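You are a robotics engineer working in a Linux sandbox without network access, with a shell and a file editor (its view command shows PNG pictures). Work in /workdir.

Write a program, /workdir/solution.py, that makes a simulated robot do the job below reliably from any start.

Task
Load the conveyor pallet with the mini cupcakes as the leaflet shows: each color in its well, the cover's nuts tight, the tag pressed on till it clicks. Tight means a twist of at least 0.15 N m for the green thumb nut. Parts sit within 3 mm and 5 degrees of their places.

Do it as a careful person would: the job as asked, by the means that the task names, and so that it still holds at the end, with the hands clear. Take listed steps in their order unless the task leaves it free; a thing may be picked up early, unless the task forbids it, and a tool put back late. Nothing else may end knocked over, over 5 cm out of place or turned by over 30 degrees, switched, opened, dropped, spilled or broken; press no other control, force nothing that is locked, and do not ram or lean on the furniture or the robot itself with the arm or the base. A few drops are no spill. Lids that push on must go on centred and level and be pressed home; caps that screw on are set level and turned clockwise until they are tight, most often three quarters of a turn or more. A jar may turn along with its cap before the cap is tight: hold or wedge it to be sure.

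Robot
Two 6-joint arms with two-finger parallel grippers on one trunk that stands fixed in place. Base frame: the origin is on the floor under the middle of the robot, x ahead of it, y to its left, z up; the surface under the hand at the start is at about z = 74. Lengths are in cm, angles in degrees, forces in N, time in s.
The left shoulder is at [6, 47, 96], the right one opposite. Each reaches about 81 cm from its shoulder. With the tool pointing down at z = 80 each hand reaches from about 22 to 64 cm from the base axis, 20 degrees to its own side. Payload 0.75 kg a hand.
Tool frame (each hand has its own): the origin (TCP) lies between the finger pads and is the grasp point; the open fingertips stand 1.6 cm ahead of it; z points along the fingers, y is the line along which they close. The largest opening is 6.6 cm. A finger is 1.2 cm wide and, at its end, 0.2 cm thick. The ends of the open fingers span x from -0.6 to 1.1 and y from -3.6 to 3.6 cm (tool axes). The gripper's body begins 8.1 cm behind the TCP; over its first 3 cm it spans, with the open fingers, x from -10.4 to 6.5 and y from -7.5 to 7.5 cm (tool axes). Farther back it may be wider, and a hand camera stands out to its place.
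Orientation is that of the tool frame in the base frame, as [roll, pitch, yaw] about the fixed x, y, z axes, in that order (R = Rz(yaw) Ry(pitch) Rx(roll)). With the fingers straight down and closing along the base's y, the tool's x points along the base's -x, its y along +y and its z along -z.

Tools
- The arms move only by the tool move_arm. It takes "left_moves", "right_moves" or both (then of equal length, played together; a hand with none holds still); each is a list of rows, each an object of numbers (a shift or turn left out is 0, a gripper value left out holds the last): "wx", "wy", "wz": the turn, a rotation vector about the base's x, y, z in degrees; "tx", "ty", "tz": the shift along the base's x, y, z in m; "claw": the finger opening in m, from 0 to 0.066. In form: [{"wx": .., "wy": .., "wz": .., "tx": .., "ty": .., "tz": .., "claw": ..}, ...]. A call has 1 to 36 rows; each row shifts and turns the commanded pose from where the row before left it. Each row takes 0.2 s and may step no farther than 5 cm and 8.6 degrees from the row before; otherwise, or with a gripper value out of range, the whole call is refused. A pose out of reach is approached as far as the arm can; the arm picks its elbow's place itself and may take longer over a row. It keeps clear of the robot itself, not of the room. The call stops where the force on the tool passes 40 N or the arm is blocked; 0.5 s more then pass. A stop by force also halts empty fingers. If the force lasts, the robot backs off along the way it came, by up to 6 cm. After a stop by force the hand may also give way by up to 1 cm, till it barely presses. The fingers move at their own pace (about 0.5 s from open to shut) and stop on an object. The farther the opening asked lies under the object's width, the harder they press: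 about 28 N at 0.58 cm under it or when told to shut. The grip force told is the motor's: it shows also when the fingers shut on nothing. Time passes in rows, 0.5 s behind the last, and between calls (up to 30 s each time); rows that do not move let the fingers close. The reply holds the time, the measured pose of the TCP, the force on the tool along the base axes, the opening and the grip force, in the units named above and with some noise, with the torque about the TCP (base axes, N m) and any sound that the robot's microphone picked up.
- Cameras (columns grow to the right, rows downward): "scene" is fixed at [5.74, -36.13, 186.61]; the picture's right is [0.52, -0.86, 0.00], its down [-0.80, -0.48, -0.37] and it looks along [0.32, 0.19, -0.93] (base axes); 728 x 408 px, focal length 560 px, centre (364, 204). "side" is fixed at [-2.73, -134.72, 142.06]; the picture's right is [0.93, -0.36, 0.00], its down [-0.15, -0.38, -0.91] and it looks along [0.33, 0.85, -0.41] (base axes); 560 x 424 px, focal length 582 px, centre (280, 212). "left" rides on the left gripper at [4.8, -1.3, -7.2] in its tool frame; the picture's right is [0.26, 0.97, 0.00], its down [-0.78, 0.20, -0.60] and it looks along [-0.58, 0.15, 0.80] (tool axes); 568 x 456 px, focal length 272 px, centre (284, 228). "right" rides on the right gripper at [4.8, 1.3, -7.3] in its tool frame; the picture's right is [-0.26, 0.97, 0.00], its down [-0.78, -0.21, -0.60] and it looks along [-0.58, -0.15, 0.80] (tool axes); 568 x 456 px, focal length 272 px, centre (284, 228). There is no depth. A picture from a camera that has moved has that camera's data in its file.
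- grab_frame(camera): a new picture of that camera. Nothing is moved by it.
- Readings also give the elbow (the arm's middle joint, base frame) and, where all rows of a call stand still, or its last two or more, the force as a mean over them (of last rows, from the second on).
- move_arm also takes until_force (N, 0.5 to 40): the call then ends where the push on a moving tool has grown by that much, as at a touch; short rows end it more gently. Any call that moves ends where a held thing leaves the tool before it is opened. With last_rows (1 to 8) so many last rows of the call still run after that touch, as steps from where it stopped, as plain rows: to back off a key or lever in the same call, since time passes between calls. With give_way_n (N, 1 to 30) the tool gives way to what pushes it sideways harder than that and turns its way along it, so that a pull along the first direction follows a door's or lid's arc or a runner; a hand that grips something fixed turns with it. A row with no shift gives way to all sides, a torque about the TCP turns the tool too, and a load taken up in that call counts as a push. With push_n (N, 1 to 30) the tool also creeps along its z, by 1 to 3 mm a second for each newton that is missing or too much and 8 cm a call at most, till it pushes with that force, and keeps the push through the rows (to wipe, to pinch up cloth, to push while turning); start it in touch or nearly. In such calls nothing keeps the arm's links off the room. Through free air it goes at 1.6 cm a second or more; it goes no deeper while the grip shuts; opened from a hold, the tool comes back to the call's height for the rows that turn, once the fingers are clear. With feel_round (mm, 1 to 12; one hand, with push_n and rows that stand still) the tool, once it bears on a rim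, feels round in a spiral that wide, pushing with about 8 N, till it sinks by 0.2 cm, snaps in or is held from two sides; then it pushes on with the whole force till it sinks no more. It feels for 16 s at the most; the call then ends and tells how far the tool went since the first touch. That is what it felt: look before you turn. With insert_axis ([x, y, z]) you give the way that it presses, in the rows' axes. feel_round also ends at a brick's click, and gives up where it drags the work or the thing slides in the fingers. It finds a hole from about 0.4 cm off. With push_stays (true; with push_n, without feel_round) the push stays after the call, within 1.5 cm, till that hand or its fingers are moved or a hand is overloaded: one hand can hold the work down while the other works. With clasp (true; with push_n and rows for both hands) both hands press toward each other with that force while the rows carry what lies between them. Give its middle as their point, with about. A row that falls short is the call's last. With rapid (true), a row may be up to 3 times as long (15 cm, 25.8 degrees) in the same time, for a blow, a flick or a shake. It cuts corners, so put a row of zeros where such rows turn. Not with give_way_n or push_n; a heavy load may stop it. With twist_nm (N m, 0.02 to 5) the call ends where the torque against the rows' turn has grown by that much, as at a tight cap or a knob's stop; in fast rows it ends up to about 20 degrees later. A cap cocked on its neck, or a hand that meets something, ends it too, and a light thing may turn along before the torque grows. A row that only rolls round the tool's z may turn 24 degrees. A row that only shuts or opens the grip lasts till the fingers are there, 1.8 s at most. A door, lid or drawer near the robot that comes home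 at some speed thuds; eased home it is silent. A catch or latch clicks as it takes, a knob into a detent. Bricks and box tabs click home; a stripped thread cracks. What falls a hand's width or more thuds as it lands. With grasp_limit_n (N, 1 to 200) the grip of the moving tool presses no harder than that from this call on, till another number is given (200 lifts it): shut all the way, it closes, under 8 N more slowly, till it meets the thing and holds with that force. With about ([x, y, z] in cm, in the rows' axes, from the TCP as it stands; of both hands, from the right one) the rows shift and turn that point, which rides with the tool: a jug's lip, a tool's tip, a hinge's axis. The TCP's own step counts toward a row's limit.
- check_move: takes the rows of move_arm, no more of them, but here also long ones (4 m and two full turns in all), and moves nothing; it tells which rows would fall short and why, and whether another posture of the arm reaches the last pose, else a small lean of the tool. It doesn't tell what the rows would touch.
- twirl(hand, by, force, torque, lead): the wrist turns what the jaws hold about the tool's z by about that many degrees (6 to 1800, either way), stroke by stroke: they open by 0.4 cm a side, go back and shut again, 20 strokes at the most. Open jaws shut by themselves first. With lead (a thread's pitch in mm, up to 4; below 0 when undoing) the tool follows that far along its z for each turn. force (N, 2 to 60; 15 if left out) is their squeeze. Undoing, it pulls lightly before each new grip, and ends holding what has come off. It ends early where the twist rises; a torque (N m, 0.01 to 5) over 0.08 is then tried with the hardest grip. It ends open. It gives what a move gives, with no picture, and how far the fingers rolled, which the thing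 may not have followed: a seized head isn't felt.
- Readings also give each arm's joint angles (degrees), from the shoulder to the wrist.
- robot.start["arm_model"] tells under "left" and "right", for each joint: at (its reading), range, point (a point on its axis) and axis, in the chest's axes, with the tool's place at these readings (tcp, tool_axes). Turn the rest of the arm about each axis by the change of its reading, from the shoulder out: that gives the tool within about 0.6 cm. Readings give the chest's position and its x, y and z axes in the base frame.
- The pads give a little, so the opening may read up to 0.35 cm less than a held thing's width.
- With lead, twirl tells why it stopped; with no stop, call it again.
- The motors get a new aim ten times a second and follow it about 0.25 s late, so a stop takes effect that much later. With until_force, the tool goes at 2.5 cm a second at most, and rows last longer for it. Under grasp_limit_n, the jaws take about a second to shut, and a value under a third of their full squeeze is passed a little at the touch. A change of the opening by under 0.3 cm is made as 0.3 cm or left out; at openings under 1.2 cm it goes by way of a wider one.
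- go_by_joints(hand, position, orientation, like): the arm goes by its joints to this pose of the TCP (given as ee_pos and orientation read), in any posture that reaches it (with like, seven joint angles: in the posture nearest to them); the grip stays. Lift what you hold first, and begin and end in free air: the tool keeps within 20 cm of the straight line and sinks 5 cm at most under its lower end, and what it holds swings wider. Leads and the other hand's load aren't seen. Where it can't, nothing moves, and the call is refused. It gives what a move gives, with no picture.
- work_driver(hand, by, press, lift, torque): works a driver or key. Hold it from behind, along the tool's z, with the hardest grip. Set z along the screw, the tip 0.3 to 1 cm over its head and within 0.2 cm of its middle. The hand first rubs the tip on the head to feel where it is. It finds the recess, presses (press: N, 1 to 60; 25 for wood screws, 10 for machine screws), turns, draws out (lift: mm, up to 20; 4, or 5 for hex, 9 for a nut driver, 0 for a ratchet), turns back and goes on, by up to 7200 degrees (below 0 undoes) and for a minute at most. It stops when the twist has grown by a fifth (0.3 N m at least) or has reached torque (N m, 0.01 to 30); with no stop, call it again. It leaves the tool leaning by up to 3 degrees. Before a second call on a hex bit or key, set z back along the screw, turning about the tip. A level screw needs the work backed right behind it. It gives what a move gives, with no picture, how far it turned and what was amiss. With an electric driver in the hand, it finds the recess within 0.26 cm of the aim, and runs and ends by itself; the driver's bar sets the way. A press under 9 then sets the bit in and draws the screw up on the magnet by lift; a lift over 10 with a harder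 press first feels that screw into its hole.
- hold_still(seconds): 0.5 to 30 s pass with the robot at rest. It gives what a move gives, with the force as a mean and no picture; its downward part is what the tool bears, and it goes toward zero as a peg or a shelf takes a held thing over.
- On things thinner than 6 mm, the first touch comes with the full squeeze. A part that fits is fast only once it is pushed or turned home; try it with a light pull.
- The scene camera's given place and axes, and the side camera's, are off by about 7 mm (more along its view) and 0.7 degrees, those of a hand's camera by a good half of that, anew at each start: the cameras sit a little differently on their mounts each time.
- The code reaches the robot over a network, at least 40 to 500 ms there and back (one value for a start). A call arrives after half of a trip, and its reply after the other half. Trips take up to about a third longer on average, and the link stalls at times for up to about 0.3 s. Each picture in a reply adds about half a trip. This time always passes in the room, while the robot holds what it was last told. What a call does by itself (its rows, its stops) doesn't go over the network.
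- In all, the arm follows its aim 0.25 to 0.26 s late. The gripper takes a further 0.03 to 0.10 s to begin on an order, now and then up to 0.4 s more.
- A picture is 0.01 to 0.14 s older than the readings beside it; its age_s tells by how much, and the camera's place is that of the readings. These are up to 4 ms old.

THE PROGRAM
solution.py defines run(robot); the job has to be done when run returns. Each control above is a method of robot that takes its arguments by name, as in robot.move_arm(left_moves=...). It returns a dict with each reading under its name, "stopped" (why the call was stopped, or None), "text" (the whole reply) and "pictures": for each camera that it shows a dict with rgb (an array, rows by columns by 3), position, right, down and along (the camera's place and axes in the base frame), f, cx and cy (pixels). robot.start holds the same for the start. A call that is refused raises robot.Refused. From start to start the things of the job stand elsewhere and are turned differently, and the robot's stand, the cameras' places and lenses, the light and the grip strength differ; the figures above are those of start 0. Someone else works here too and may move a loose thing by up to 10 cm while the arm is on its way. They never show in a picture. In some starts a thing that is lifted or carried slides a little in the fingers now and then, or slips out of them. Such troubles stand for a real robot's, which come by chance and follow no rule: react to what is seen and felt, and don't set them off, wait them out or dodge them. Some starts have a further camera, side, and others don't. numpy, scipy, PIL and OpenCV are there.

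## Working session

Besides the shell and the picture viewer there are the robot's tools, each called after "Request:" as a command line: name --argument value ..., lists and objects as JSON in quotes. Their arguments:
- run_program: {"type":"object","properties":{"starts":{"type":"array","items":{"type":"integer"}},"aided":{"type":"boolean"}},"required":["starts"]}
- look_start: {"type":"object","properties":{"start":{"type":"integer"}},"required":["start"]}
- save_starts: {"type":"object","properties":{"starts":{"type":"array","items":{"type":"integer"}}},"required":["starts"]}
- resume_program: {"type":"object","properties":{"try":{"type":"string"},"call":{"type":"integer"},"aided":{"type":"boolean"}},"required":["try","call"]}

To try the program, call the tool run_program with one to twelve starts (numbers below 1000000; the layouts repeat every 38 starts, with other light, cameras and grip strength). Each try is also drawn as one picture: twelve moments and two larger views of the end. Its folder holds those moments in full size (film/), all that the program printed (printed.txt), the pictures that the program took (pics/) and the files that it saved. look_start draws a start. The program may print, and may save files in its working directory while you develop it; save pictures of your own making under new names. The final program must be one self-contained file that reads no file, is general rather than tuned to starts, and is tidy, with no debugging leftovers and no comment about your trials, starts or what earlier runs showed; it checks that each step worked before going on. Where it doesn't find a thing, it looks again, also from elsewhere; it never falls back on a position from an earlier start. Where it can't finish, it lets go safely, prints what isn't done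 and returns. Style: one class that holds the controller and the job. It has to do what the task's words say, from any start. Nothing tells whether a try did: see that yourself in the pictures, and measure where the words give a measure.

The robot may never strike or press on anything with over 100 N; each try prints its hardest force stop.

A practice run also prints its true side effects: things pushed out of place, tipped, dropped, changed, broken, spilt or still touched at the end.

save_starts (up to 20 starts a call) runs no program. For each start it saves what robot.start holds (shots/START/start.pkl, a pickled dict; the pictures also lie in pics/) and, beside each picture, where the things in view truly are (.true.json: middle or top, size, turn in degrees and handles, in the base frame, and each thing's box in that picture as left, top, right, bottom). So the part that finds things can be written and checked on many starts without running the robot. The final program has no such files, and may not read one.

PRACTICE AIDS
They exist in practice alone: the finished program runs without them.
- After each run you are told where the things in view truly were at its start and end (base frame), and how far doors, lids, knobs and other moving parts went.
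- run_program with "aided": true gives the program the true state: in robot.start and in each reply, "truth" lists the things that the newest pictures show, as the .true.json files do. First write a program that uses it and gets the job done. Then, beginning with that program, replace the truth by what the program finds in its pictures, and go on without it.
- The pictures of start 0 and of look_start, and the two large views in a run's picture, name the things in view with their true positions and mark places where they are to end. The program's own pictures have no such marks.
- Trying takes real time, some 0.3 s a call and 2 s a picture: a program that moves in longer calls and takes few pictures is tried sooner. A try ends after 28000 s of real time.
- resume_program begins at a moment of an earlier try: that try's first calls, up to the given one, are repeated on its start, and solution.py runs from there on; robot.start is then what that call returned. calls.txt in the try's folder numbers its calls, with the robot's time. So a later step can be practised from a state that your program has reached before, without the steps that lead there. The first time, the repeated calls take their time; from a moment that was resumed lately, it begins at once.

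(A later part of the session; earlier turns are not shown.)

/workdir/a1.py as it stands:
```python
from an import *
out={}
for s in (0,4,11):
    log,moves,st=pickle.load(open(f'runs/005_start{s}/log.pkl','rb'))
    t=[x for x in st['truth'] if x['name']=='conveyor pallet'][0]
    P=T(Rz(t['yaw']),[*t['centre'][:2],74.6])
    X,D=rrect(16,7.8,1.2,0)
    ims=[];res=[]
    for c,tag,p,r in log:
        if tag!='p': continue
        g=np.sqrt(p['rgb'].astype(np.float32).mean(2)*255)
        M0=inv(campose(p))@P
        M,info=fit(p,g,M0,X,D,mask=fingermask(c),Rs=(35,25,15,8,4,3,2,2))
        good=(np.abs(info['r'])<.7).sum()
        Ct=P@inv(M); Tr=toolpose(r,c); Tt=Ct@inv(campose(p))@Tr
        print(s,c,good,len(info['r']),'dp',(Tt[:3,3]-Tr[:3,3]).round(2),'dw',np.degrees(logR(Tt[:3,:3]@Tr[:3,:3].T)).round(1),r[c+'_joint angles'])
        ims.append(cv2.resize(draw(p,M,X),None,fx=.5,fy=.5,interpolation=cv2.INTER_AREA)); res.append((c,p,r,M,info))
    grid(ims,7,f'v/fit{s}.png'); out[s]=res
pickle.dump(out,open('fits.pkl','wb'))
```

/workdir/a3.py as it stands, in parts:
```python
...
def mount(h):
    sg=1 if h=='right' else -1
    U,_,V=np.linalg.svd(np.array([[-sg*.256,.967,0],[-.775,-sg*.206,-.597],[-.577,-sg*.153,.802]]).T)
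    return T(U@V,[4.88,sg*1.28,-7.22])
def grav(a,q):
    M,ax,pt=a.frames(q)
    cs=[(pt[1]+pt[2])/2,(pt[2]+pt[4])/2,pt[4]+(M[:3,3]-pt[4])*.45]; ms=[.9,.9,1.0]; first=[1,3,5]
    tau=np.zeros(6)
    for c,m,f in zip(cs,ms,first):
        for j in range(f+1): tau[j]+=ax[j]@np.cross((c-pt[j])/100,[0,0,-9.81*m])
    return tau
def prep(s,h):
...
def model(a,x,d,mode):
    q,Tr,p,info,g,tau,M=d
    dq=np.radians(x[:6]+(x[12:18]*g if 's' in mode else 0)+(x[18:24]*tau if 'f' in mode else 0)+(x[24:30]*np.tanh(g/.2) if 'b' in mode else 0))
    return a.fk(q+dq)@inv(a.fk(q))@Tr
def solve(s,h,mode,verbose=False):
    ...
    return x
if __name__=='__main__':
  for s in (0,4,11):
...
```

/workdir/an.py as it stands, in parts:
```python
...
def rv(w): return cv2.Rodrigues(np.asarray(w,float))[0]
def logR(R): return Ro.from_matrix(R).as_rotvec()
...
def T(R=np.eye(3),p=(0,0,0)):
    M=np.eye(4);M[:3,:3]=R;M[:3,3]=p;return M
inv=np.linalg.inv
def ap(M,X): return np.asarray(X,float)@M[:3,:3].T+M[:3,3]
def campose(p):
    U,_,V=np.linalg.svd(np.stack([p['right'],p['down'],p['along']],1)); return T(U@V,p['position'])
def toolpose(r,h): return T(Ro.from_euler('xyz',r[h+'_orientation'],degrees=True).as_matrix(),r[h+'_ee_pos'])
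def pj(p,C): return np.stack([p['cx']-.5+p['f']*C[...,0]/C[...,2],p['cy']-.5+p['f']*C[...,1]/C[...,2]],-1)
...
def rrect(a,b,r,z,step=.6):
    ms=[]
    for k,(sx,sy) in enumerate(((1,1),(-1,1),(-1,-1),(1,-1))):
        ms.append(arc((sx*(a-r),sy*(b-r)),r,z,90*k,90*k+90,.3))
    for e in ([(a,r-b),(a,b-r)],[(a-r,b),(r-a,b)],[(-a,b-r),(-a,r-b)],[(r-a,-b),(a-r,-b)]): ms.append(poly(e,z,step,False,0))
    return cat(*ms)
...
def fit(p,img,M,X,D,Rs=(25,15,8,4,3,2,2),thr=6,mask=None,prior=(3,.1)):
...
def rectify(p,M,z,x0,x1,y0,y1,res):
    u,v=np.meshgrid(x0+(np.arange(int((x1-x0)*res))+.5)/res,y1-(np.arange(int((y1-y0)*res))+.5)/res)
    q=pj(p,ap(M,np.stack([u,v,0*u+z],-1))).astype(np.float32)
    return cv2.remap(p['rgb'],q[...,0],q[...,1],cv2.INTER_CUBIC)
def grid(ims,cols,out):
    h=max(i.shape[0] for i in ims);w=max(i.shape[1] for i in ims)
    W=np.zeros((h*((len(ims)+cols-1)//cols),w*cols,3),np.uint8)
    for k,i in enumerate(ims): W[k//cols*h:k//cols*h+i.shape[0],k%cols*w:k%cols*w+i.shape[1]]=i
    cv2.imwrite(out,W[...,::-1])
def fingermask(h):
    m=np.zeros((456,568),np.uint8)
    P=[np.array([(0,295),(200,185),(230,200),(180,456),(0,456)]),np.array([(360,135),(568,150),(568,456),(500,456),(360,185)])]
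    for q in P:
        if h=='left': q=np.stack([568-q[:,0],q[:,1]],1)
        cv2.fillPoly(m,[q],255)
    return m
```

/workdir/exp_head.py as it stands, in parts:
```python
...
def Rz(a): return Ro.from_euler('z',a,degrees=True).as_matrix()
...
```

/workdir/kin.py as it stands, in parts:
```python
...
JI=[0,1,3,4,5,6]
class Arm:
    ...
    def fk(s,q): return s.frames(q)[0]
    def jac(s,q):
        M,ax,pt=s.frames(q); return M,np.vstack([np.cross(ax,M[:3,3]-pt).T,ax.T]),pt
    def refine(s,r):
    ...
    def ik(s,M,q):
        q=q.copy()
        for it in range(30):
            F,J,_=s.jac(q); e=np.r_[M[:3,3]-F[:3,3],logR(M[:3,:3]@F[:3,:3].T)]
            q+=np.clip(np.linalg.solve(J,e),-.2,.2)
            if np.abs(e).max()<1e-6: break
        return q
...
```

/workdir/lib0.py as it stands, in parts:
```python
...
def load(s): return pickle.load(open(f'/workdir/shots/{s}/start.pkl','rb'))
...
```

Request:
run_program --starts '[4,0]' --aided true

```text
start 4: the program ran to its end; ended at 204 s after 227 calls; force stops 0; side effects: none; picture: runs/007_start4/film.png
truly, at the start (base frame, cm): conveyor pallet middle [46.5, 6.5, 75.9], turned -90.0 degrees; nest plate middle [50.7, -28.5, 75.8], turned 39.0 degrees; pink mini cupcake middle [31.9, -9.1, 76.7], turned 172.0 degrees; white mini cupcake middle [29.2, 18.3, 76.7], turned 8.0 degrees; brown mini cupcake middle [33.6, 10.9, 76.7], turned 110.0 degrees; white mini cupcake middle [33.0, 3.4, 76.7], turned 59.0 degrees; brown mini cupcake middle [41.7, 27.1, 76.7], turned 124.0 degrees; pink mini cupcake middle [25.0, -0.1, 76.7], turned 155.0 degrees; clear cover middle [40.5, 43.0, 77.9], turned -6.0 degrees; green thumb nut middle [55.0, 30.4, 74.8], turned -115.0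 degrees; green thumb nut middle [48.1, 27.0, 74.8], turned -92.0 degrees; orange tag middle [64.9, -10.1, 74.9], turned 2.0 degrees; cupcake pallet leaflet middle [70.6, 17.4, 87.3], turned -96.0 degrees
truly, at the end (base frame, cm): conveyor pallet middle [46.5, 6.5, 75.9], turned -90.0 degrees; nest plate middle [50.7, -28.5, 75.8], turned 39.0 degrees; pink mini cupcake middle [31.9, -9.1, 76.7], turned 172.0 degrees; white mini cupcake middle [29.2, 18.3, 76.7], turned 8.0 degrees; brown mini cupcake middle [33.6, 10.9, 76.7], turned 110.0 degrees; white mini cupcake middle [33.0, 3.4, 76.7], turned 59.0 degrees; brown mini cupcake middle [41.7, 27.1, 76.7], turned 124.0 degrees; pink mini cupcake middle [25.0, -0.1, 76.7], turned 155.0 degrees; clear cover middle [40.5, 43.0, 77.9], turned -6.0 degrees; green thumb nut middle [55.0, 30.4, 74.8], turned -115.0 degrees; green thumb nut middle [48.1, 27.0, 74.8], turned -92.0 degrees; orange tag middle [64.9, -10.1, 74.9], turned 2.0 degrees; cupcake pallet leaflet middle [70.6, 17.4, 87.3], turned -96.0 degrees

start 0: the program ran to its end; ended at 210 s after 227 calls; force stops 0; side effects: none; picture: runs/007_start0/film.png
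truly, at the start (base frame, cm): conveyor pallet middle [46.6, -13.2, 75.9], turned -92.0 degrees; nest plate middle [54.9, -48.5, 75.8], turned -1.0 degrees; pink mini cupcake middle [26.2, -24.6, 76.7], turned 78.0 degrees; white mini cupcake middle [30.4, 8.5, 76.7], turned -110.0 degrees; brown mini cupcake middle [31.6, -7.5, 76.7], turned 3.0 degrees; white mini cupcake middle [26.0, -15.6, 76.7], turned -24.0 degrees; brown mini cupcake middle [24.4, -7.2, 76.7], turned 57.0 degrees; pink mini cupcake middle [39.6, -34.6, 76.7], turned 11.0 degrees; clear cover middle [51.0, 21.6, 77.9], turned -180.0 degrees; green thumb nut middle [50.6, 10.1, 74.8], turned -112.0 degrees; green thumb nut middle [60.9, 7.7, 74.8], turned 64.0 degrees; orange tag middle [48.7, -33.9, 74.9], turned 44.0 degrees; cupcake pallet leaflet middle [71.0, -16.9, 87.3], turned -89.0 degrees
truly, at the end (base frame, cm): conveyor pallet middle [46.6, -13.2, 75.9], turned -92.0 degrees; nest plate middle [54.9, -48.5, 75.8], turned -1.0 degrees; pink mini cupcake middle [26.2, -24.6, 76.7], turned 78.0 degrees; white mini cupcake middle [30.4, 8.5, 76.7], turned -110.0 degrees; brown mini cupcake middle [31.6, -7.5, 76.7], turned 3.0 degrees; white mini cupcake middle [26.0, -15.6, 76.7], turned -24.0 degrees; brown mini cupcake middle [24.4, -7.2, 76.7], turned 57.0 degrees; pink mini cupcake middle [39.6, -34.6, 76.7], turned 11.0 degrees; clear cover middle [51.0, 21.6, 77.9], turned -180.0 degrees; green thumb nut middle [50.6, 10.1, 74.8], turned -112.0 degrees; green thumb nut middle [60.9, 7.7, 74.8], turned 64.0 degrees; orange tag middle [48.7, -33.9, 74.9], turned 44.0 degrees; cupcake pallet leaflet middle [71.0, -16.9, 87.3], turned -89.0 degrees
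```

```bash
cd /workdir; cat > a6.py <<'E'
from a3 import *
import sys
s=int(sys.argv[1])
log,moves,st=pickle.load(open(f'runs/007_start{s}/log.pkl','rb'))
h='right'; a=Arm(st,h)
t=[x for x in st['truth'] if x['name']=='conveyor pallet'][0]
P=T(Rz(t['yaw']),[*t['centre'][:2],74.6]); X,D=rrect(16.03,7.82,1.2,0)
pics={k:p for c,tag,p,k,tr in log}
ref=None
for k,(hh,tag,(p,R),r) in enumerate(moves):
    if hh!=h: continue
    q=a.refine(r); M,J,_=a.jac(q); qc=a.ik(T(R,p),q)
    Tr=toolpose(r,h)
    line='%s %.1f'%(tag,r['clock'])+' e '+str((Tr[:3,3]-p))+' dq '+str(np.degrees(qc-q))
    if k in pics:
        pic=pics[k]; g=np.sqrt(pic['rgb'].astype(np.float32).mean(2)*255)
        Mf,info=fit(pic,g,inv(campose(pic))@P,X,D,mask=fingermask(h),Rs=(35,25,15,8,4,3,2,2))
        Tp=campose(pic)@inv(mount(h)); Tt=P@inv(Mf)@inv(mount(h))
        e=np.r_[Tt[:3,3]-Tp[:3,3],np.degrees(logR(Tt[:3,:3]@Tp[:3,:3].T))]
        if ref is None: ref=e
        line+=' true-read '+str(e-ref)+' n%d'%len(info['r'])
    if tag in('creep',) or k in pics or (tag=='ax0' and k<30) or (tag=='ax2' and k<100): print(line)
E
python3 a6.py 4
```

```text
creep 6.8 e [-0.28 -0.33  0.33] dq [ 0.07  1.27 -1.78 -0.1   0.46  0.34]
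creep 7.9 e [-0.26 -0.32  0.33] dq [ 0.06  1.25 -1.72 -0.05  0.46  0.28]
creep 9.1 e [-0.25 -0.3   0.33] dq [ 0.05  1.23 -1.68 -0.06  0.5   0.28]
creep 10.3 e [-0.25 -0.28  0.34] dq [ 0.04  1.23 -1.67 -0.06  0.5   0.27]
creep 11.4 e [-0.24 -0.27  0.34] dq [ 0.04  1.21 -1.62 -0.06  0.48  0.27]
creep 15.1 e [-0.21 -0.22  0.36] dq [ 0.03  1.19 -1.52 -0.09  0.51  0.27]
creep 18.8 e [-0.2  -0.19  0.35] dq [ 0.02  1.12 -1.44 -0.09  0.51  0.27]
creep 22.4 e [-0.22 -0.16  0.33] dq [-0.    1.09 -1.4  -0.1   0.5   0.26]
ax0 23.3 e [-0.4  -0.12  0.27] dq [-0.15  1.22 -1.81 -0.11  0.73  0.11]
ax0 24.2 e [-0.46 -0.02  0.18] dq [-0.29  1.15 -1.84 -0.08  0.8  -0.03]
ax0 25.1 e [-0.52  0.04  0.22] dq [-0.36  1.23 -1.92 -0.09  0.81 -0.14]
ax0 26.0 e [-0.54  0.09  0.23] dq [-0.42  1.14 -1.71 -0.08  0.68 -0.29] true-read [0. 0. 0. 0. 0. 0.] n54
ax0 27.1 e [-0.48  0.02  0.22] dq [-0.34  1.23 -1.92 -0.06  0.81 -0.22]
ax0 28.0 e [-0.53  0.04  0.18] dq [-0.38  1.18 -1.91 -0.07  0.8  -0.26]
ax0 28.9 e [-0.49 -0.01  0.24] dq [-0.33  1.28 -1.99 -0.06  0.81 -0.21]
ax0 29.8 e [-0.53  0.03  0.17] dq [-0.37  1.29 -2.13 -0.07  0.9  -0.25] true-read [ 0.05 -0.01 -0.04 -0.11  0.25 -0.02] n53
ax0 30.9 e [-0.31  0.03  0.18] dq [-0.22  0.79 -1.15 -0.07  0.44 -0.1 ]
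ax0 31.8 e [-0.05  0.05  0.02] dq [-0.06  0.34 -0.6  -0.06  0.56  0.05]
ax0 32.8 e [-0.06 -0.13 -0.41] dq [ 0.08 -0.08 -0.65 -0.09  0.48  0.19]
ax0 33.7 e [-0.03 -0.31 -0.87] dq [ 0.22 -0.5  -0.77 -0.08  0.56  0.33] true-read [-0.04 -0.05 -0.05  0.13 -0.08  0.04] n49
ax0 34.9 e [-0.02 -0.3  -0.85] dq [ 0.23 -0.6  -0.5  -0.08  0.29  0.36]
ax0 35.7 e [-0.07 -0.34 -0.83] dq [ 0.22 -0.34 -0.95 -0.09  0.55  0.38]
ax0 36.6 e [-0.06 -0.37 -0.84] dq [ 0.24 -0.33 -1.04 -0.08  0.64  0.36]
ax0 37.5 e [-0.06 -0.32 -0.87] dq [ 0.21 -0.49 -0.77 -0.09  0.5   0.36] true-read [ 0.19  0.05  0.11 -0.26  1.03 -0.26] n49
ax0 38.6 e [ 0.   -0.31 -0.85] dq [ 0.27 -0.52 -0.66 -0.09  0.43  0.37]
ax0 39.5 e [-0.04 -0.24 -0.86] dq [ 0.18 -0.67 -0.43 -0.09  0.3   0.34]
ax0 40.5 e [-0.08 -0.26 -0.86] dq [ 0.16 -0.58 -0.6  -0.09  0.4   0.31]
ax0 41.4 e [-0.01 -0.27 -0.81] dq [ 0.19 -0.57 -0.52 -0.05  0.41  0.35] true-read [-0.1  -0.03  0.05  0.2  -0.2   0.06] n50
ax0 45.2 e [ 0.01 -0.26 -0.75] dq [ 0.24 -0.66 -0.27 -0.08  0.23  0.32] true-read [-0.32 -0.11 -0.04  0.53 -1.09  0.26] n50
ax0 49.0 e [-0.57  0.01 -0.05] dq [-0.4   0.8  -1.61 -0.06  0.6  -0.3 ] true-read [-0.29 -0.12 -0.03  0.51 -0.96  0.26] n53
ax0 52.7 e [-0.52  0.07  0.29] dq [-0.41  1.07 -1.51 -0.07  0.55 -0.3 ] true-read [-0.24 -0.13 -0.06  0.47 -0.97  0.26] n54
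ax1 56.5 e [-0.1  -0.32  0.15] dq [ 0.2   0.97 -1.58 -0.09  0.68  0.29] true-read [ 0.12  0.06  0.05 -0.11  0.54 -0.13] n54
ax1 60.3 e [-0.07 -0.32  0.14] dq [ 0.2   0.96 -1.59 -0.07  0.68  0.32] true-read [-0.1   0.02 -0.02  0.05 -0.27  0.03] n59
ax1 64.0 e [-0.44  0.14 -0.94] dq [-0.4  -0.63 -0.6  -0.05  0.44 -0.31] true-read [-0.31 -0.11 -0.08  0.49 -1.11  0.3 ] n53
ax1 67.9 e [-0.52  0.12 -0.87] dq [-0.45 -0.47 -0.85 -0.05  0.55 -0.32] true-read [-0.21 -0.08 -0.04  0.37 -0.74  0.19] n51
ax1 71.7 e [-0.41  0.16 -0.72] dq [-0.39 -0.57 -0.33 -0.07  0.22 -0.23] true-read [ 0.01 -0.    0.07  0.06  0.24 -0.02] n48
ax1 75.5 e [-0.45  0.18 -0.79] dq [-0.43 -0.65 -0.34 -0.09  0.21 -0.3 ] true-read [ 0.02 -0.05  0.09  0.22  0.28  0.03] n46
ax1 79.3 e [-0.16 -0.37  0.05] dq [ 0.2   0.85 -1.51 -0.08  0.51  0.31] true-read [ 0.1   0.    0.06  0.03  0.41 -0.02] n48
ax1 83.1 e [-0.15 -0.38  0.26] dq [ 0.22  1.27 -1.9  -0.1   0.75  0.37] true-read [ 0.01 -0.02  0.06  0.18  0.03  0.05] n52
ax2 84.2 e [-0.17 -0.37  0.13] dq [ 0.21  1.15 -1.9  -0.11  0.81  0.36]
ax2 85.1 e [-0.11 -0.32  0.17] dq [ 0.18  1.01 -1.6  -0.08  0.69  0.35]
ax2 86.0 e [-0.15 -0.33  0.05] dq [ 0.16  0.92 -1.65 -0.07  0.71  0.34]
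ax2 86.8 e [-0.19 -0.36 -0.11] dq [ 0.16  0.83 -1.77 -0.09  0.76  0.34] true-read [ 0.3   0.1   0.12 -0.32  1.15 -0.23] n52
ax2 88.0 e [-0.13 -0.29  0.03] dq [ 0.14  0.72 -1.3  -0.07  0.45  0.38]
ax2 88.9 e [-0.16 -0.32 -0.13] dq [ 0.15  0.64 -1.46 -0.09  0.56  0.38]
ax2 89.7 e [-0.23 -0.37 -0.32] dq [ 0.13  0.58 -1.71 -0.06  0.67  0.37]
ax2 90.6 e [-0.19 -0.33 -0.34] dq [ 0.13  0.5  -1.58 -0.08  0.7   0.37] true-read [ 0.14  0.05  0.1  -0.09  0.44 -0.02] n55
ax2 91.8 e [-0.11 -0.25 -0.11] dq [ 0.12  0.58 -1.31 -0.07  0.64  0.32]
ax2 92.6 e [-0.09 -0.22  0.09] dq [ 0.12  0.64 -1.04 -0.09  0.37  0.32]
ax2 93.6 e [-0.01 -0.12  0.28] dq [ 0.11  0.72 -0.81 -0.09  0.46  0.31]
ax2 94.5 e [ 0.01 -0.09  0.47] dq [ 0.1   0.79 -0.58 -0.06  0.24  0.3 ] true-read [-0.08 -0.04  0.01  0.17 -0.31  0.12] n55
ax2 95.6 e [ 0.07 -0.03  0.63] dq [ 0.11  0.79 -0.3  -0.08  0.21  0.31]
ax2 96.5 e [0.11 0.01 0.74] dq [ 0.1   0.88 -0.27 -0.05  0.28  0.31]
ax2 97.4 e [0.13 0.04 0.72] dq [ 0.11  0.8  -0.15 -0.1   0.2   0.31]
ax2 98.2 e [0.14 0.05 0.68] dq [ 0.08  0.78 -0.17 -0.07  0.27  0.29] true-read [ 0.01 -0.    0.04  0.08  0.03  0.04] n55
ax2 99.4 e [0.13 0.04 0.75] dq [ 0.08  0.84 -0.15 -0.07  0.18  0.29]
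ax2 100.2 e [0.07 0.01 0.7 ] dq [ 0.06  0.96 -0.45 -0.08  0.31  0.29]
ax2 101.1 e [0.1  0.03 0.83] dq [ 0.06  1.01 -0.29 -0.04  0.18  0.28]
ax2 102.0 e [ 0.05 -0.02  0.74] dq [ 0.07  1.12 -0.67 -0.07  0.4   0.29] true-read [ 0.12  0.06  0.07 -0.14  0.54 -0.15] n54
ax2 103.2 e [0.06 0.03 0.77] dq [ 0.07  1.04 -0.48 -0.07  0.31  0.29]
ax2 104.0 e [0.09 0.05 0.78] dq [ 0.06  0.92 -0.25 -0.08  0.19  0.29]
ax2 104.9 e [ 0.02 -0.04  0.67] dq [ 0.06  1.04 -0.69 -0.06  0.39  0.29]
ax2 105.8 e [0.02 0.01 0.76] dq [ 0.04  1.14 -0.7  -0.09  0.41  0.28] true-read [-0.01 -0.01  0.02  0.11  0.02 -0.  ] n52
ax2 106.9 e [-0.02 -0.02  0.52] dq [ 0.02  1.01 -0.9  -0.07  0.62  0.27]
ax2 109.6 e [-0.18 -0.18 -0.1 ] dq [ 0.02  0.69 -1.51 -0.07  0.93  0.27] true-read [-0.15 -0.06 -0.01  0.32 -0.42  0.13] n50
ax2 113.3 e [-0.39 -0.37 -0.66] dq [ 0.02  0.32 -1.89 -0.09  0.76  0.27] true-read [-0.04 -0.03  0.07  0.14  0.02  0.02] n50
yaw 116.2 e [-0.33 -0.24 -0.33] dq [ 0.01  0.3  -1.21 -0.18  0.27 -0.43] true-read [-0.19 -0.1  -0.04  0.36 -0.6   0.18] n51
yaw 119.2 e [-0.21 -0.18 -0.02] dq [ 0.    0.29 -0.58 -0.06 -0.18 -0.6 ] true-read [ 0.06  0.02  0.09 -0.03  0.35 -0.08] n51
yaw 122.1 e [-0.13 -0.05 -0.12] dq [ 0.    0.3  -0.79 -0.17  0.51  0.32] true-read [ 0.18  0.08  0.1  -0.25  0.88 -0.21] n52
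yaw 125.0 e [-0.15 -0.06 -0.14] dq [ 0.    0.31 -0.85 -0.18  0.53  0.77] true-read [ 0.13  0.04  0.09 -0.08  0.61 -0.12] n52
yaw 127.9 e [-0.23 -0.11 -0.13] dq [-0.01  0.32 -0.86 -0.19  0.31  0.56] true-read [-0.15 -0.1  -0.01  0.35 -0.54  0.16] n53
yaw 130.8 e [-0.2  -0.18 -0.25] dq [-0.    0.31 -1.08 -0.    0.47  0.45] true-read [-0.27 -0.12 -0.06  0.48 -0.98  0.25] n52
yaw 133.7 e [-0.14 -0.12 -0.22] dq [-0.01  0.33 -1.08 -0.01  0.75 -0.3 ] true-read [-0.4  -0.19 -0.11  0.66 -1.5   0.42] n53
yaw 136.6 e [-0.23 -0.16 -0.21] dq [-0.01  0.33 -1.07 -0.11  0.46 -0.39] true-read [-0.01 -0.02  0.03  0.07  0.11 -0.01] n52
rand 140.3 e [-0.22 -0.17  0.15] dq [-0.01  0.75 -1.11 -0.02  0.31  0.3 ] true-read [0.04 0.01 0.04 0.04 0.14 0.01] n53
rand 144.8 e [-2.23 -1.37 -1.9 ] dq [  0.17   4.45 -12.15  -2.23   6.78   0.45] true-read [-0.37 -0.   -0.08 -0.21 -1.38  0.25] n44
rand 149.3 e [-1.91 -1.05 -0.62] dq [  0.14   5.76 -12.01  -2.19   7.16   0.36] true-read [-0.38 -0.18 -0.12  0.65 -1.55  0.3 ] n51
rand 153.4 e [-1.88 -0.84 -1.44] dq [  0.17   4.33 -10.98  -2.68   6.88   1.39] true-read [-0.37 -0.14 -0.1   0.64 -1.42  0.25] n49
rand 157.0 e [-1.88 -1.09 -1.41] dq [  0.19   4.48 -11.22  -2.2    6.7    0.89] true-read [-0.31 -0.12 -0.04  0.56 -1.09  0.21] n48
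rand 161.1 e [-1.92 -1.02 -0.53] dq [  0.19   5.78 -11.87  -2.46   7.01   1.31] true-read [-0.15 -0.07  0.08  0.41 -0.45  0.11] n50
rand 165.2 e [-2.03 -1.01 -0.56] dq [  0.02   6.   -12.35  -2.2    7.4    1.25] true-read [-0.3  -0.14 -0.06  0.59 -1.27  0.24] n50
rand 169.3 e [-2.72 -1.94 -1.93] dq [ -0.08   7.01 -16.95  -1.48  10.28  -1.15] true-read [-0.37 -0.18 -0.08  0.59 -1.5   0.25] n45
rand 173.9 e [-2.99 -1.97 -1.55] dq [ -0.23   8.36 -18.67  -1.51  11.46  -1.51] true-read [-0.17 -0.05  0.17  0.39 -0.28  0.09] n45
rand 178.1 e [-3.19 -1.82 -0.5 ] dq [ -0.41  10.05 -19.61  -1.79  11.9   -2.11] true-read [-0.41 -0.17 -0.13  0.74 -1.78  0.35] n50
rand 182.2 e [-2.97 -2.   -0.33] dq [ -0.15  10.08 -19.38  -1.68  11.66  -1.8 ] true-read [-0.12 -0.07  0.24  0.37 -0.15  0.03] n50
rand 186.8 e [-4.1  -2.51 -2.15] dq [ -0.17  11.11 -24.97  -3.09  16.32  -1.42] true-read [-0.35 -0.15 -0.04  0.55 -1.48  0.17] n45
rand 190.9 e [-3.48 -2.59 -1.7 ] dq [  0.33  11.07 -23.99  -2.93  15.88  -1.02] true-read [-0.26 -0.12  0.09  0.48 -0.95  0.1 ] n47
rand 195.4 e [-3.8  -2.3  -1.59] dq [ -0.14  11.17 -23.97  -2.96  15.78  -1.75] true-read [-0.3  -0.12  0.09  0.52 -0.92  0.14] n47
rand 199.6 e [-3.84 -2.49 -0.63] dq [  0.02  12.75 -24.84  -3.08  15.86  -1.11] true-read [-0.29 -0.15  0.02  0.55 -1.23  0.19] n50
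rand 203.6 e [-3.83 -2.4  -1.71] dq [ -0.06  11.19 -24.21  -3.    15.87  -1.6 ] true-read [-0.15 -0.09  0.26  0.46 -0.3   0.07] n47
```

```bash
cd /workdir; cat > a7.py <<'E'
from a3 import *
import sys
for s in (4,0):
    log,moves,st=pickle.load(open(f'runs/007_start{s}/log.pkl','rb'))
    h='right'; a=Arm(st,h)
    t=[x for x in st['truth'] if x['name']=='conveyor pallet'][0]
    P=T(Rz(t['yaw']),[*t['centre'][:2],74.6]); X,D=rrect(16.03,7.82,1.2,0)
    data=[]
    for c,tag,pic,k,tr in log:
        g=np.sqrt(pic['rgb'].astype(np.float32).mean(2)*255)
        Mf,info=fit(pic,g,inv(campose(pic))@P,X,D,mask=fingermask(h),Rs=(35,25,15,8,4,3,2,2))
        data.append((pic,info,tag,a.refine(moves[k][3])))
    def one(x,d,dq=np.zeros(6)):
        pic,i,tag,q=d
        M=inv(a.fk(q+np.radians(x+dq))@inv(a.fk(q))@campose(pic))@P
        return ((i['tgt']-pj(pic,ap(M,i['X'])))*i['n']).sum(1)
    o=least_squares(lambda x:np.concatenate([one(x,d) for d in data[:32]]+[x*.01]),np.zeros(6),loss='soft_l1')
    print(s,o.x)
    for d in data[::2]:
        o2=least_squares(lambda y:np.r_[one(o.x,d,np.r_[0,0,0,y,0]),y*.1],np.zeros(2),loss='soft_l1')
        print(d[2],'%.2f'%np.sqrt(np.mean(one(o.x,d)**2)),o2.x,'%.2f'%np.sqrt(np.mean(o2.fun**2)),d[0]['age_s'],end=' | ')
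    print()
E
python3 a7.py
```

```text
4 [-0.34  0.57 -0.03  1.14 -1.05 -0.37]
ax0 0.16 [-0.02 -0.01] 0.12 0.048 | ax0 0.19 [0.01 0.  ] 0.18 0.046 | ax0 0.18 [ 0.02 -0.01] 0.13 0.033 | ax0 0.28 [0.02 0.02] 0.19 0.042 | ax1 0.21 [ 0.02 -0.02] 0.13 0.054 | ax1 0.23 [ 0.02 -0.03] 0.14 0.046 | ax1 0.14 [ 0.01 -0.  ] 0.13 0.054 | ax1 0.16 [ 0.   -0.01] 0.16 0.046 | ax2 0.19 [-0.03  0.  ] 0.13 0.054 | ax2 0.19 [-0.03  0.01] 0.13 0.029 | ax2 0.17 [ 0.02 -0.02] 0.11 0.028 | ax2 0.34 [ 0.06 -0.01] 0.11 0.023 | yaw 0.22 [0.01 0.03] 0.12 0.045 | yaw 0.16 [0.01 0.02] 0.10 0.054 | yaw 0.21 [-0.03  0.01] 0.12 0.04 | yaw 0.26 [-0.01  0.03] 0.13 0.049 | rand 0.28 [-0.01 -0.04] 0.14 0.048 | rand 0.26 [0.03 0.02] 0.13 0.044 | rand 0.48 [0.08 0.01] 0.17 0.042 | rand 0.21 [ 0.02 -0.02] 0.13 0.024 | rand 0.66 [0.12 0.  ] 0.24 0.051 | rand 0.42 [0.04 0.03] 0.29 0.053 | rand 0.46 [0.07 0.02] 0.27 0.05 | rand 0.35 [0.05 0.01] 0.26 0.028 | 
0 [-1.11  0.53 -1.17  2.44  2.89 -1.65]
ax0 0.31 [ 0.04 -0.03] 0.12 0.032 | ax0 0.34 [ 0.04 -0.03] 0.11 0.012 | ax0 0.36 [-0.03  0.05] 0.11 0.016 | ax0 0.12 [ 0.01 -0.  ] 0.11 0.03 | ax1 0.21 [0.01 0.03] 0.12 0.02 | ax1 0.30 [0.02 0.04] 0.12 0.03 | ax1 0.18 [ 0.02 -0.  ] 0.14 0.014 | ax1 0.15 [-0.01 -0.01] 0.12 0.034 | ax2 0.14 [-0.01 -0.01] 0.11 0.025 | ax2 0.19 [0.01 0.02] 0.13 0.015 | ax2 0.20 [0.02 0.02] 0.12 0.016 | ax2 0.35 [-0.   -0.05] 0.11 0.023 | yaw 0.17 [-0.02 -0.02] 0.12 0.024 | yaw 0.37 [-0.06  0.  ] 0.20 0.032 | yaw 0.21 [-0.01 -0.03] 0.12 0.042 | yaw 0.26 [ 0.04 -0.  ] 0.15 0.032 | rand 0.21 [-0.01  0.03] 0.11 0.018 | rand 0.13 [0.01 0.01] 0.10 0.04 | rand 0.15 [0.01 0.01] 0.13 0.037 | rand 0.22 [-0.02 -0.03] 0.11 0.022 | rand 0.14 [ 0.02 -0.01] 0.10 0.027 | rand 0.41 [-0.01  0.06] 0.12 0.035 | rand 0.21 [ 0.03 -0.01] 0.09 0.034 | rand 0.16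 [-0.02 -0.01] 0.11 0.026 | 
```

```bash
cd /workdir; cat > a8.py <<'E'
from a3 import *
import warnings; warnings.simplefilter('ignore')
views=[]
for s in (0,11):
  for h in ('left','right'):
    a,data,P0=prep(s,h); x=solve(s,h,'s')
    P=T(Rz(x[33]),x[30:33]); P=T(P[:3,:3]@P0[:3,:3],P0[:3,3]+x[30:33])
    X,D=rrect(16.03,7.82,1.2,0)
    for d in data:
        M=inv(model(a,x,d,'s')@mount(h)@T(rv(np.radians(x[9:12])),x[6:9]))@P
        g=np.sqrt(d[2]['rgb'].astype(np.float32).mean(2)*255)
        M,_=fit(d[2],g,M,X,D,mask=fingermask(h),Rs=(3,2,2),prior=(.05,.002))
        views.append((d[2],M,h))
pickle.dump(views,open('views.pkl','wb'))
E
python3 a8.py >/dev/null; cat > a9.py <<'E'
from an import *
views=pickle.load(open('views.pkl','rb'))
def stack(views,z,x0,x1,y0,y1,res,maxd=30,grad=False):
    acc=[];
    for p,M,h in views:
        c=ap(M,[[(x0+x1)/2,(y0+y1)/2,z]]); u=pj(p,c)[0]
        if c[0,2]<1 or np.linalg.norm(c)>maxd or not(15<u[0]<553 and 15<u[1]<440) or fingermask(h)[int(u[1]),int(u[0])]: continue
        im=rectify(p,M,z,x0,x1,y0,y1,res).astype(np.float32)
        if grad:
            g=im.mean(2); g=np.hypot(ndi.gaussian_filter(g,2,order=(0,1)),ndi.gaussian_filter(g,2,order=(1,0))); im=np.repeat((g/np.percentile(g,98)).clip(0,1)[...,None]*400,3,2)
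        acc.append(im)
    im=np.mean(acc,0).clip(0,255).astype(np.uint8).copy()
    st=.5 if x1-x0<6 else 1
    for x in np.arange(np.ceil(x0/st)*st,x1,st): X=int((x-x0)*res); cv2.line(im,(X,0),(X,6),(255,0,0)); cv2.putText(im,'%g'%x,(X-10,16),0,.33,(255,0,0))
    for y in np.arange(np.ceil(y0/st)*st,y1,st): Y=int((y1-y)*res); cv2.line(im,(0,Y),(6,Y),(255,0,0)); cv2.putText(im,'%g'%y,(8,Y+3),0,.33,(255,0,0))
    cv2.putText(im,'z=%g n=%d'%(z,len(acc)),(40,im.shape[0]-5),0,.4,(255,255,0))
    return im
if __name__=='__main__':
    ims=[stack(views,z,12,15,-1.5,1.5,80,35,True) for z in (0,.6,.8,1.0,2.8,3.0,3.2)]
    ims+=[stack(views,z,-15,-12,-1.5,1.5,80,35,True) for z in (0,.6,.8,1.0,2.8,3.0,3.2)]
    ims+=[stack(views,z,12,15,-6.5,-3.5,80,35,True) for z in (0,.4,.6,.8,1.0,1.2,1.4)]
    grid(ims,7,'v/a.png')
    grid([stack(views,0,-17,-8,-8.5,-1.5,80,40)],1,'v/b.png')
E
python3 a9.py
```

```text
(no output)
```

View /workdir/v/a.png

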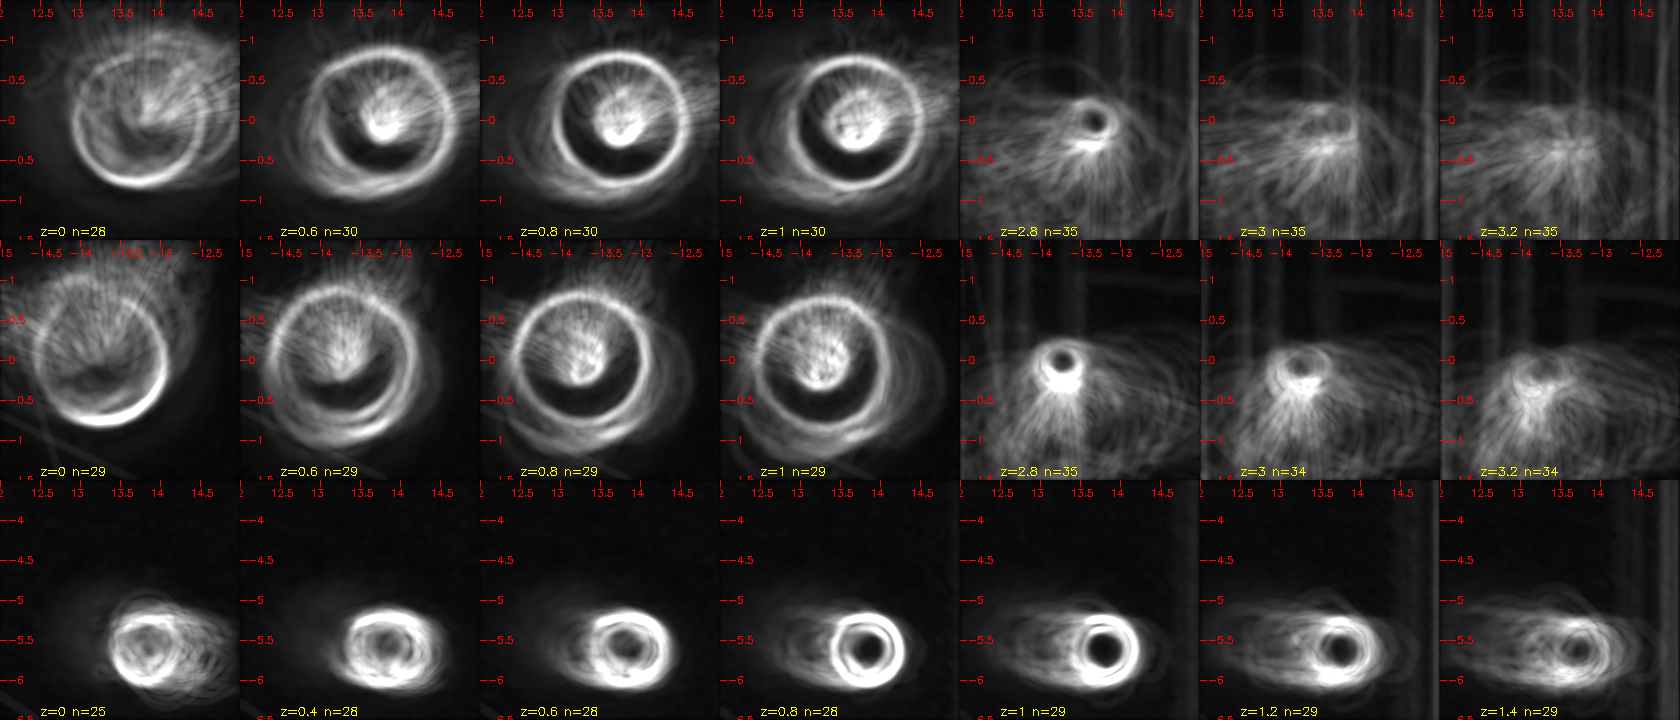

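View /workdir/v/b.png

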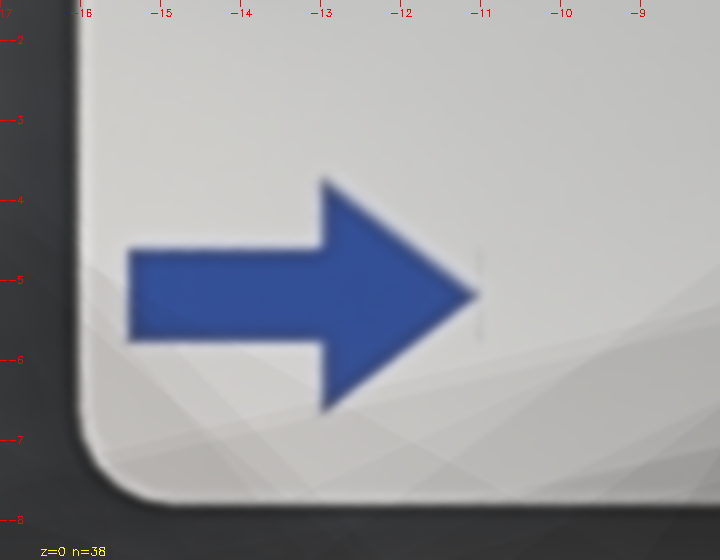

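```bash
cd /workdir; sed -i 's/74\.6/75.0/' a3.py a1.py; python3 a1.py > /dev/null; cat > a10.py <<'E'
from a3 import *
import warnings; warnings.simplefilter('ignore')
out={'left':[],'right':[]}
for s in (0,4,11):
  log,moves,st=pickle.load(open(f'runs/005_start{s}/log.pkl','rb'))
  for h in ('left','right'):
    a,data,P0=prep(s,h); x=solve(s,h,'s')
    t=[x_ for x_ in st['truth'] if x_['name']==('nest plate' if h=='right' else 'clear cover')][0]
    O=T(Rz(t['yaw']),[*t['centre'][:2],74])
    for c,tag,p,r in log:
        if c==h and tag=='o':
            Tr=campose(p)@inv(mount(h)); q=np.radians(r[h+'_joint angles'])[JI]
            M=inv(model(a,x,(q,Tr,p,None,grav(a,q),0,0),'s')@mount(h)@T(rv(np.radians(x[9:12])),x[6:9]))@O
            out[h].append((p,M,h))
pickle.dump(out,open('oviews.pkl','wb'))
grid([cv2.resize(p['rgb'],None,fx=.5,fy=.5,interpolation=cv2.INTER_AREA) for p,M,h in out['left']],6,'v/b.png')
from a9 import stack
grid([stack([v],.4,-17,17,-8,8,18,60) for v in out['right'][:9]],3,'v/a.png')
E
python3 a10.py | cut -c1-150
```

```text
0 left s 23 rms px 0.27 off [ 1.03  0.91 -0.57 -2.65 -1.26 -0.55] mount [-0.2  -0.11  0.86 -0.32  0.12  0.13] sag [-0.   -0.01  0.01 -0.09  0.05 -0.  
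0 right s 23 rms px 1.43 off [-1.05  0.59 -2.03  2.06  2.07 -1.02] mount [ 0.12  0.52 -0.81  0.68 -0.24 -0.2 ] sag [-0.    0.02  0.31 -0.19 -0.8  -0. 
4 left s 26 rms px 1.40 off [ 1.12 -1.34  0.44 -1.38 -1.82 -1.95] mount [ 0.31 -0.54  0.36 -0.35 -0.68  0.42] sag [ 0.    0.03  0.12  1.44  0.7  -0.  
4 right s 17 rms px 1.64 off [ 0.15 -0.75 -0.45  1.07 -1.66  1.5 ] mount [-0.04 -0.01  0.07 -0.69  0.35 -0.3 ] sag [ 0.    0.02  0.45  0.51 -0.83  0. 
11 left s 24 rms px 0.23 off [ 0.32  1.83 -1.16 -1.49  1.82  0.87] mount [ 0.23  0.05  0.01  0.3  -0.17 -0.18] sag [-0.   -0.06 -0.08 -0.3  -0.16 -0. 
11 right s 16 rms px 0.32 off [ 0.11 -0.34 -0.34  0.06 -0.46  0.22] mount [-0.62  0.11  0.05 -0.08 -0.21 -0.07] sag [ 0.    0.04  0.12 -0.02 -0.19  0.
```

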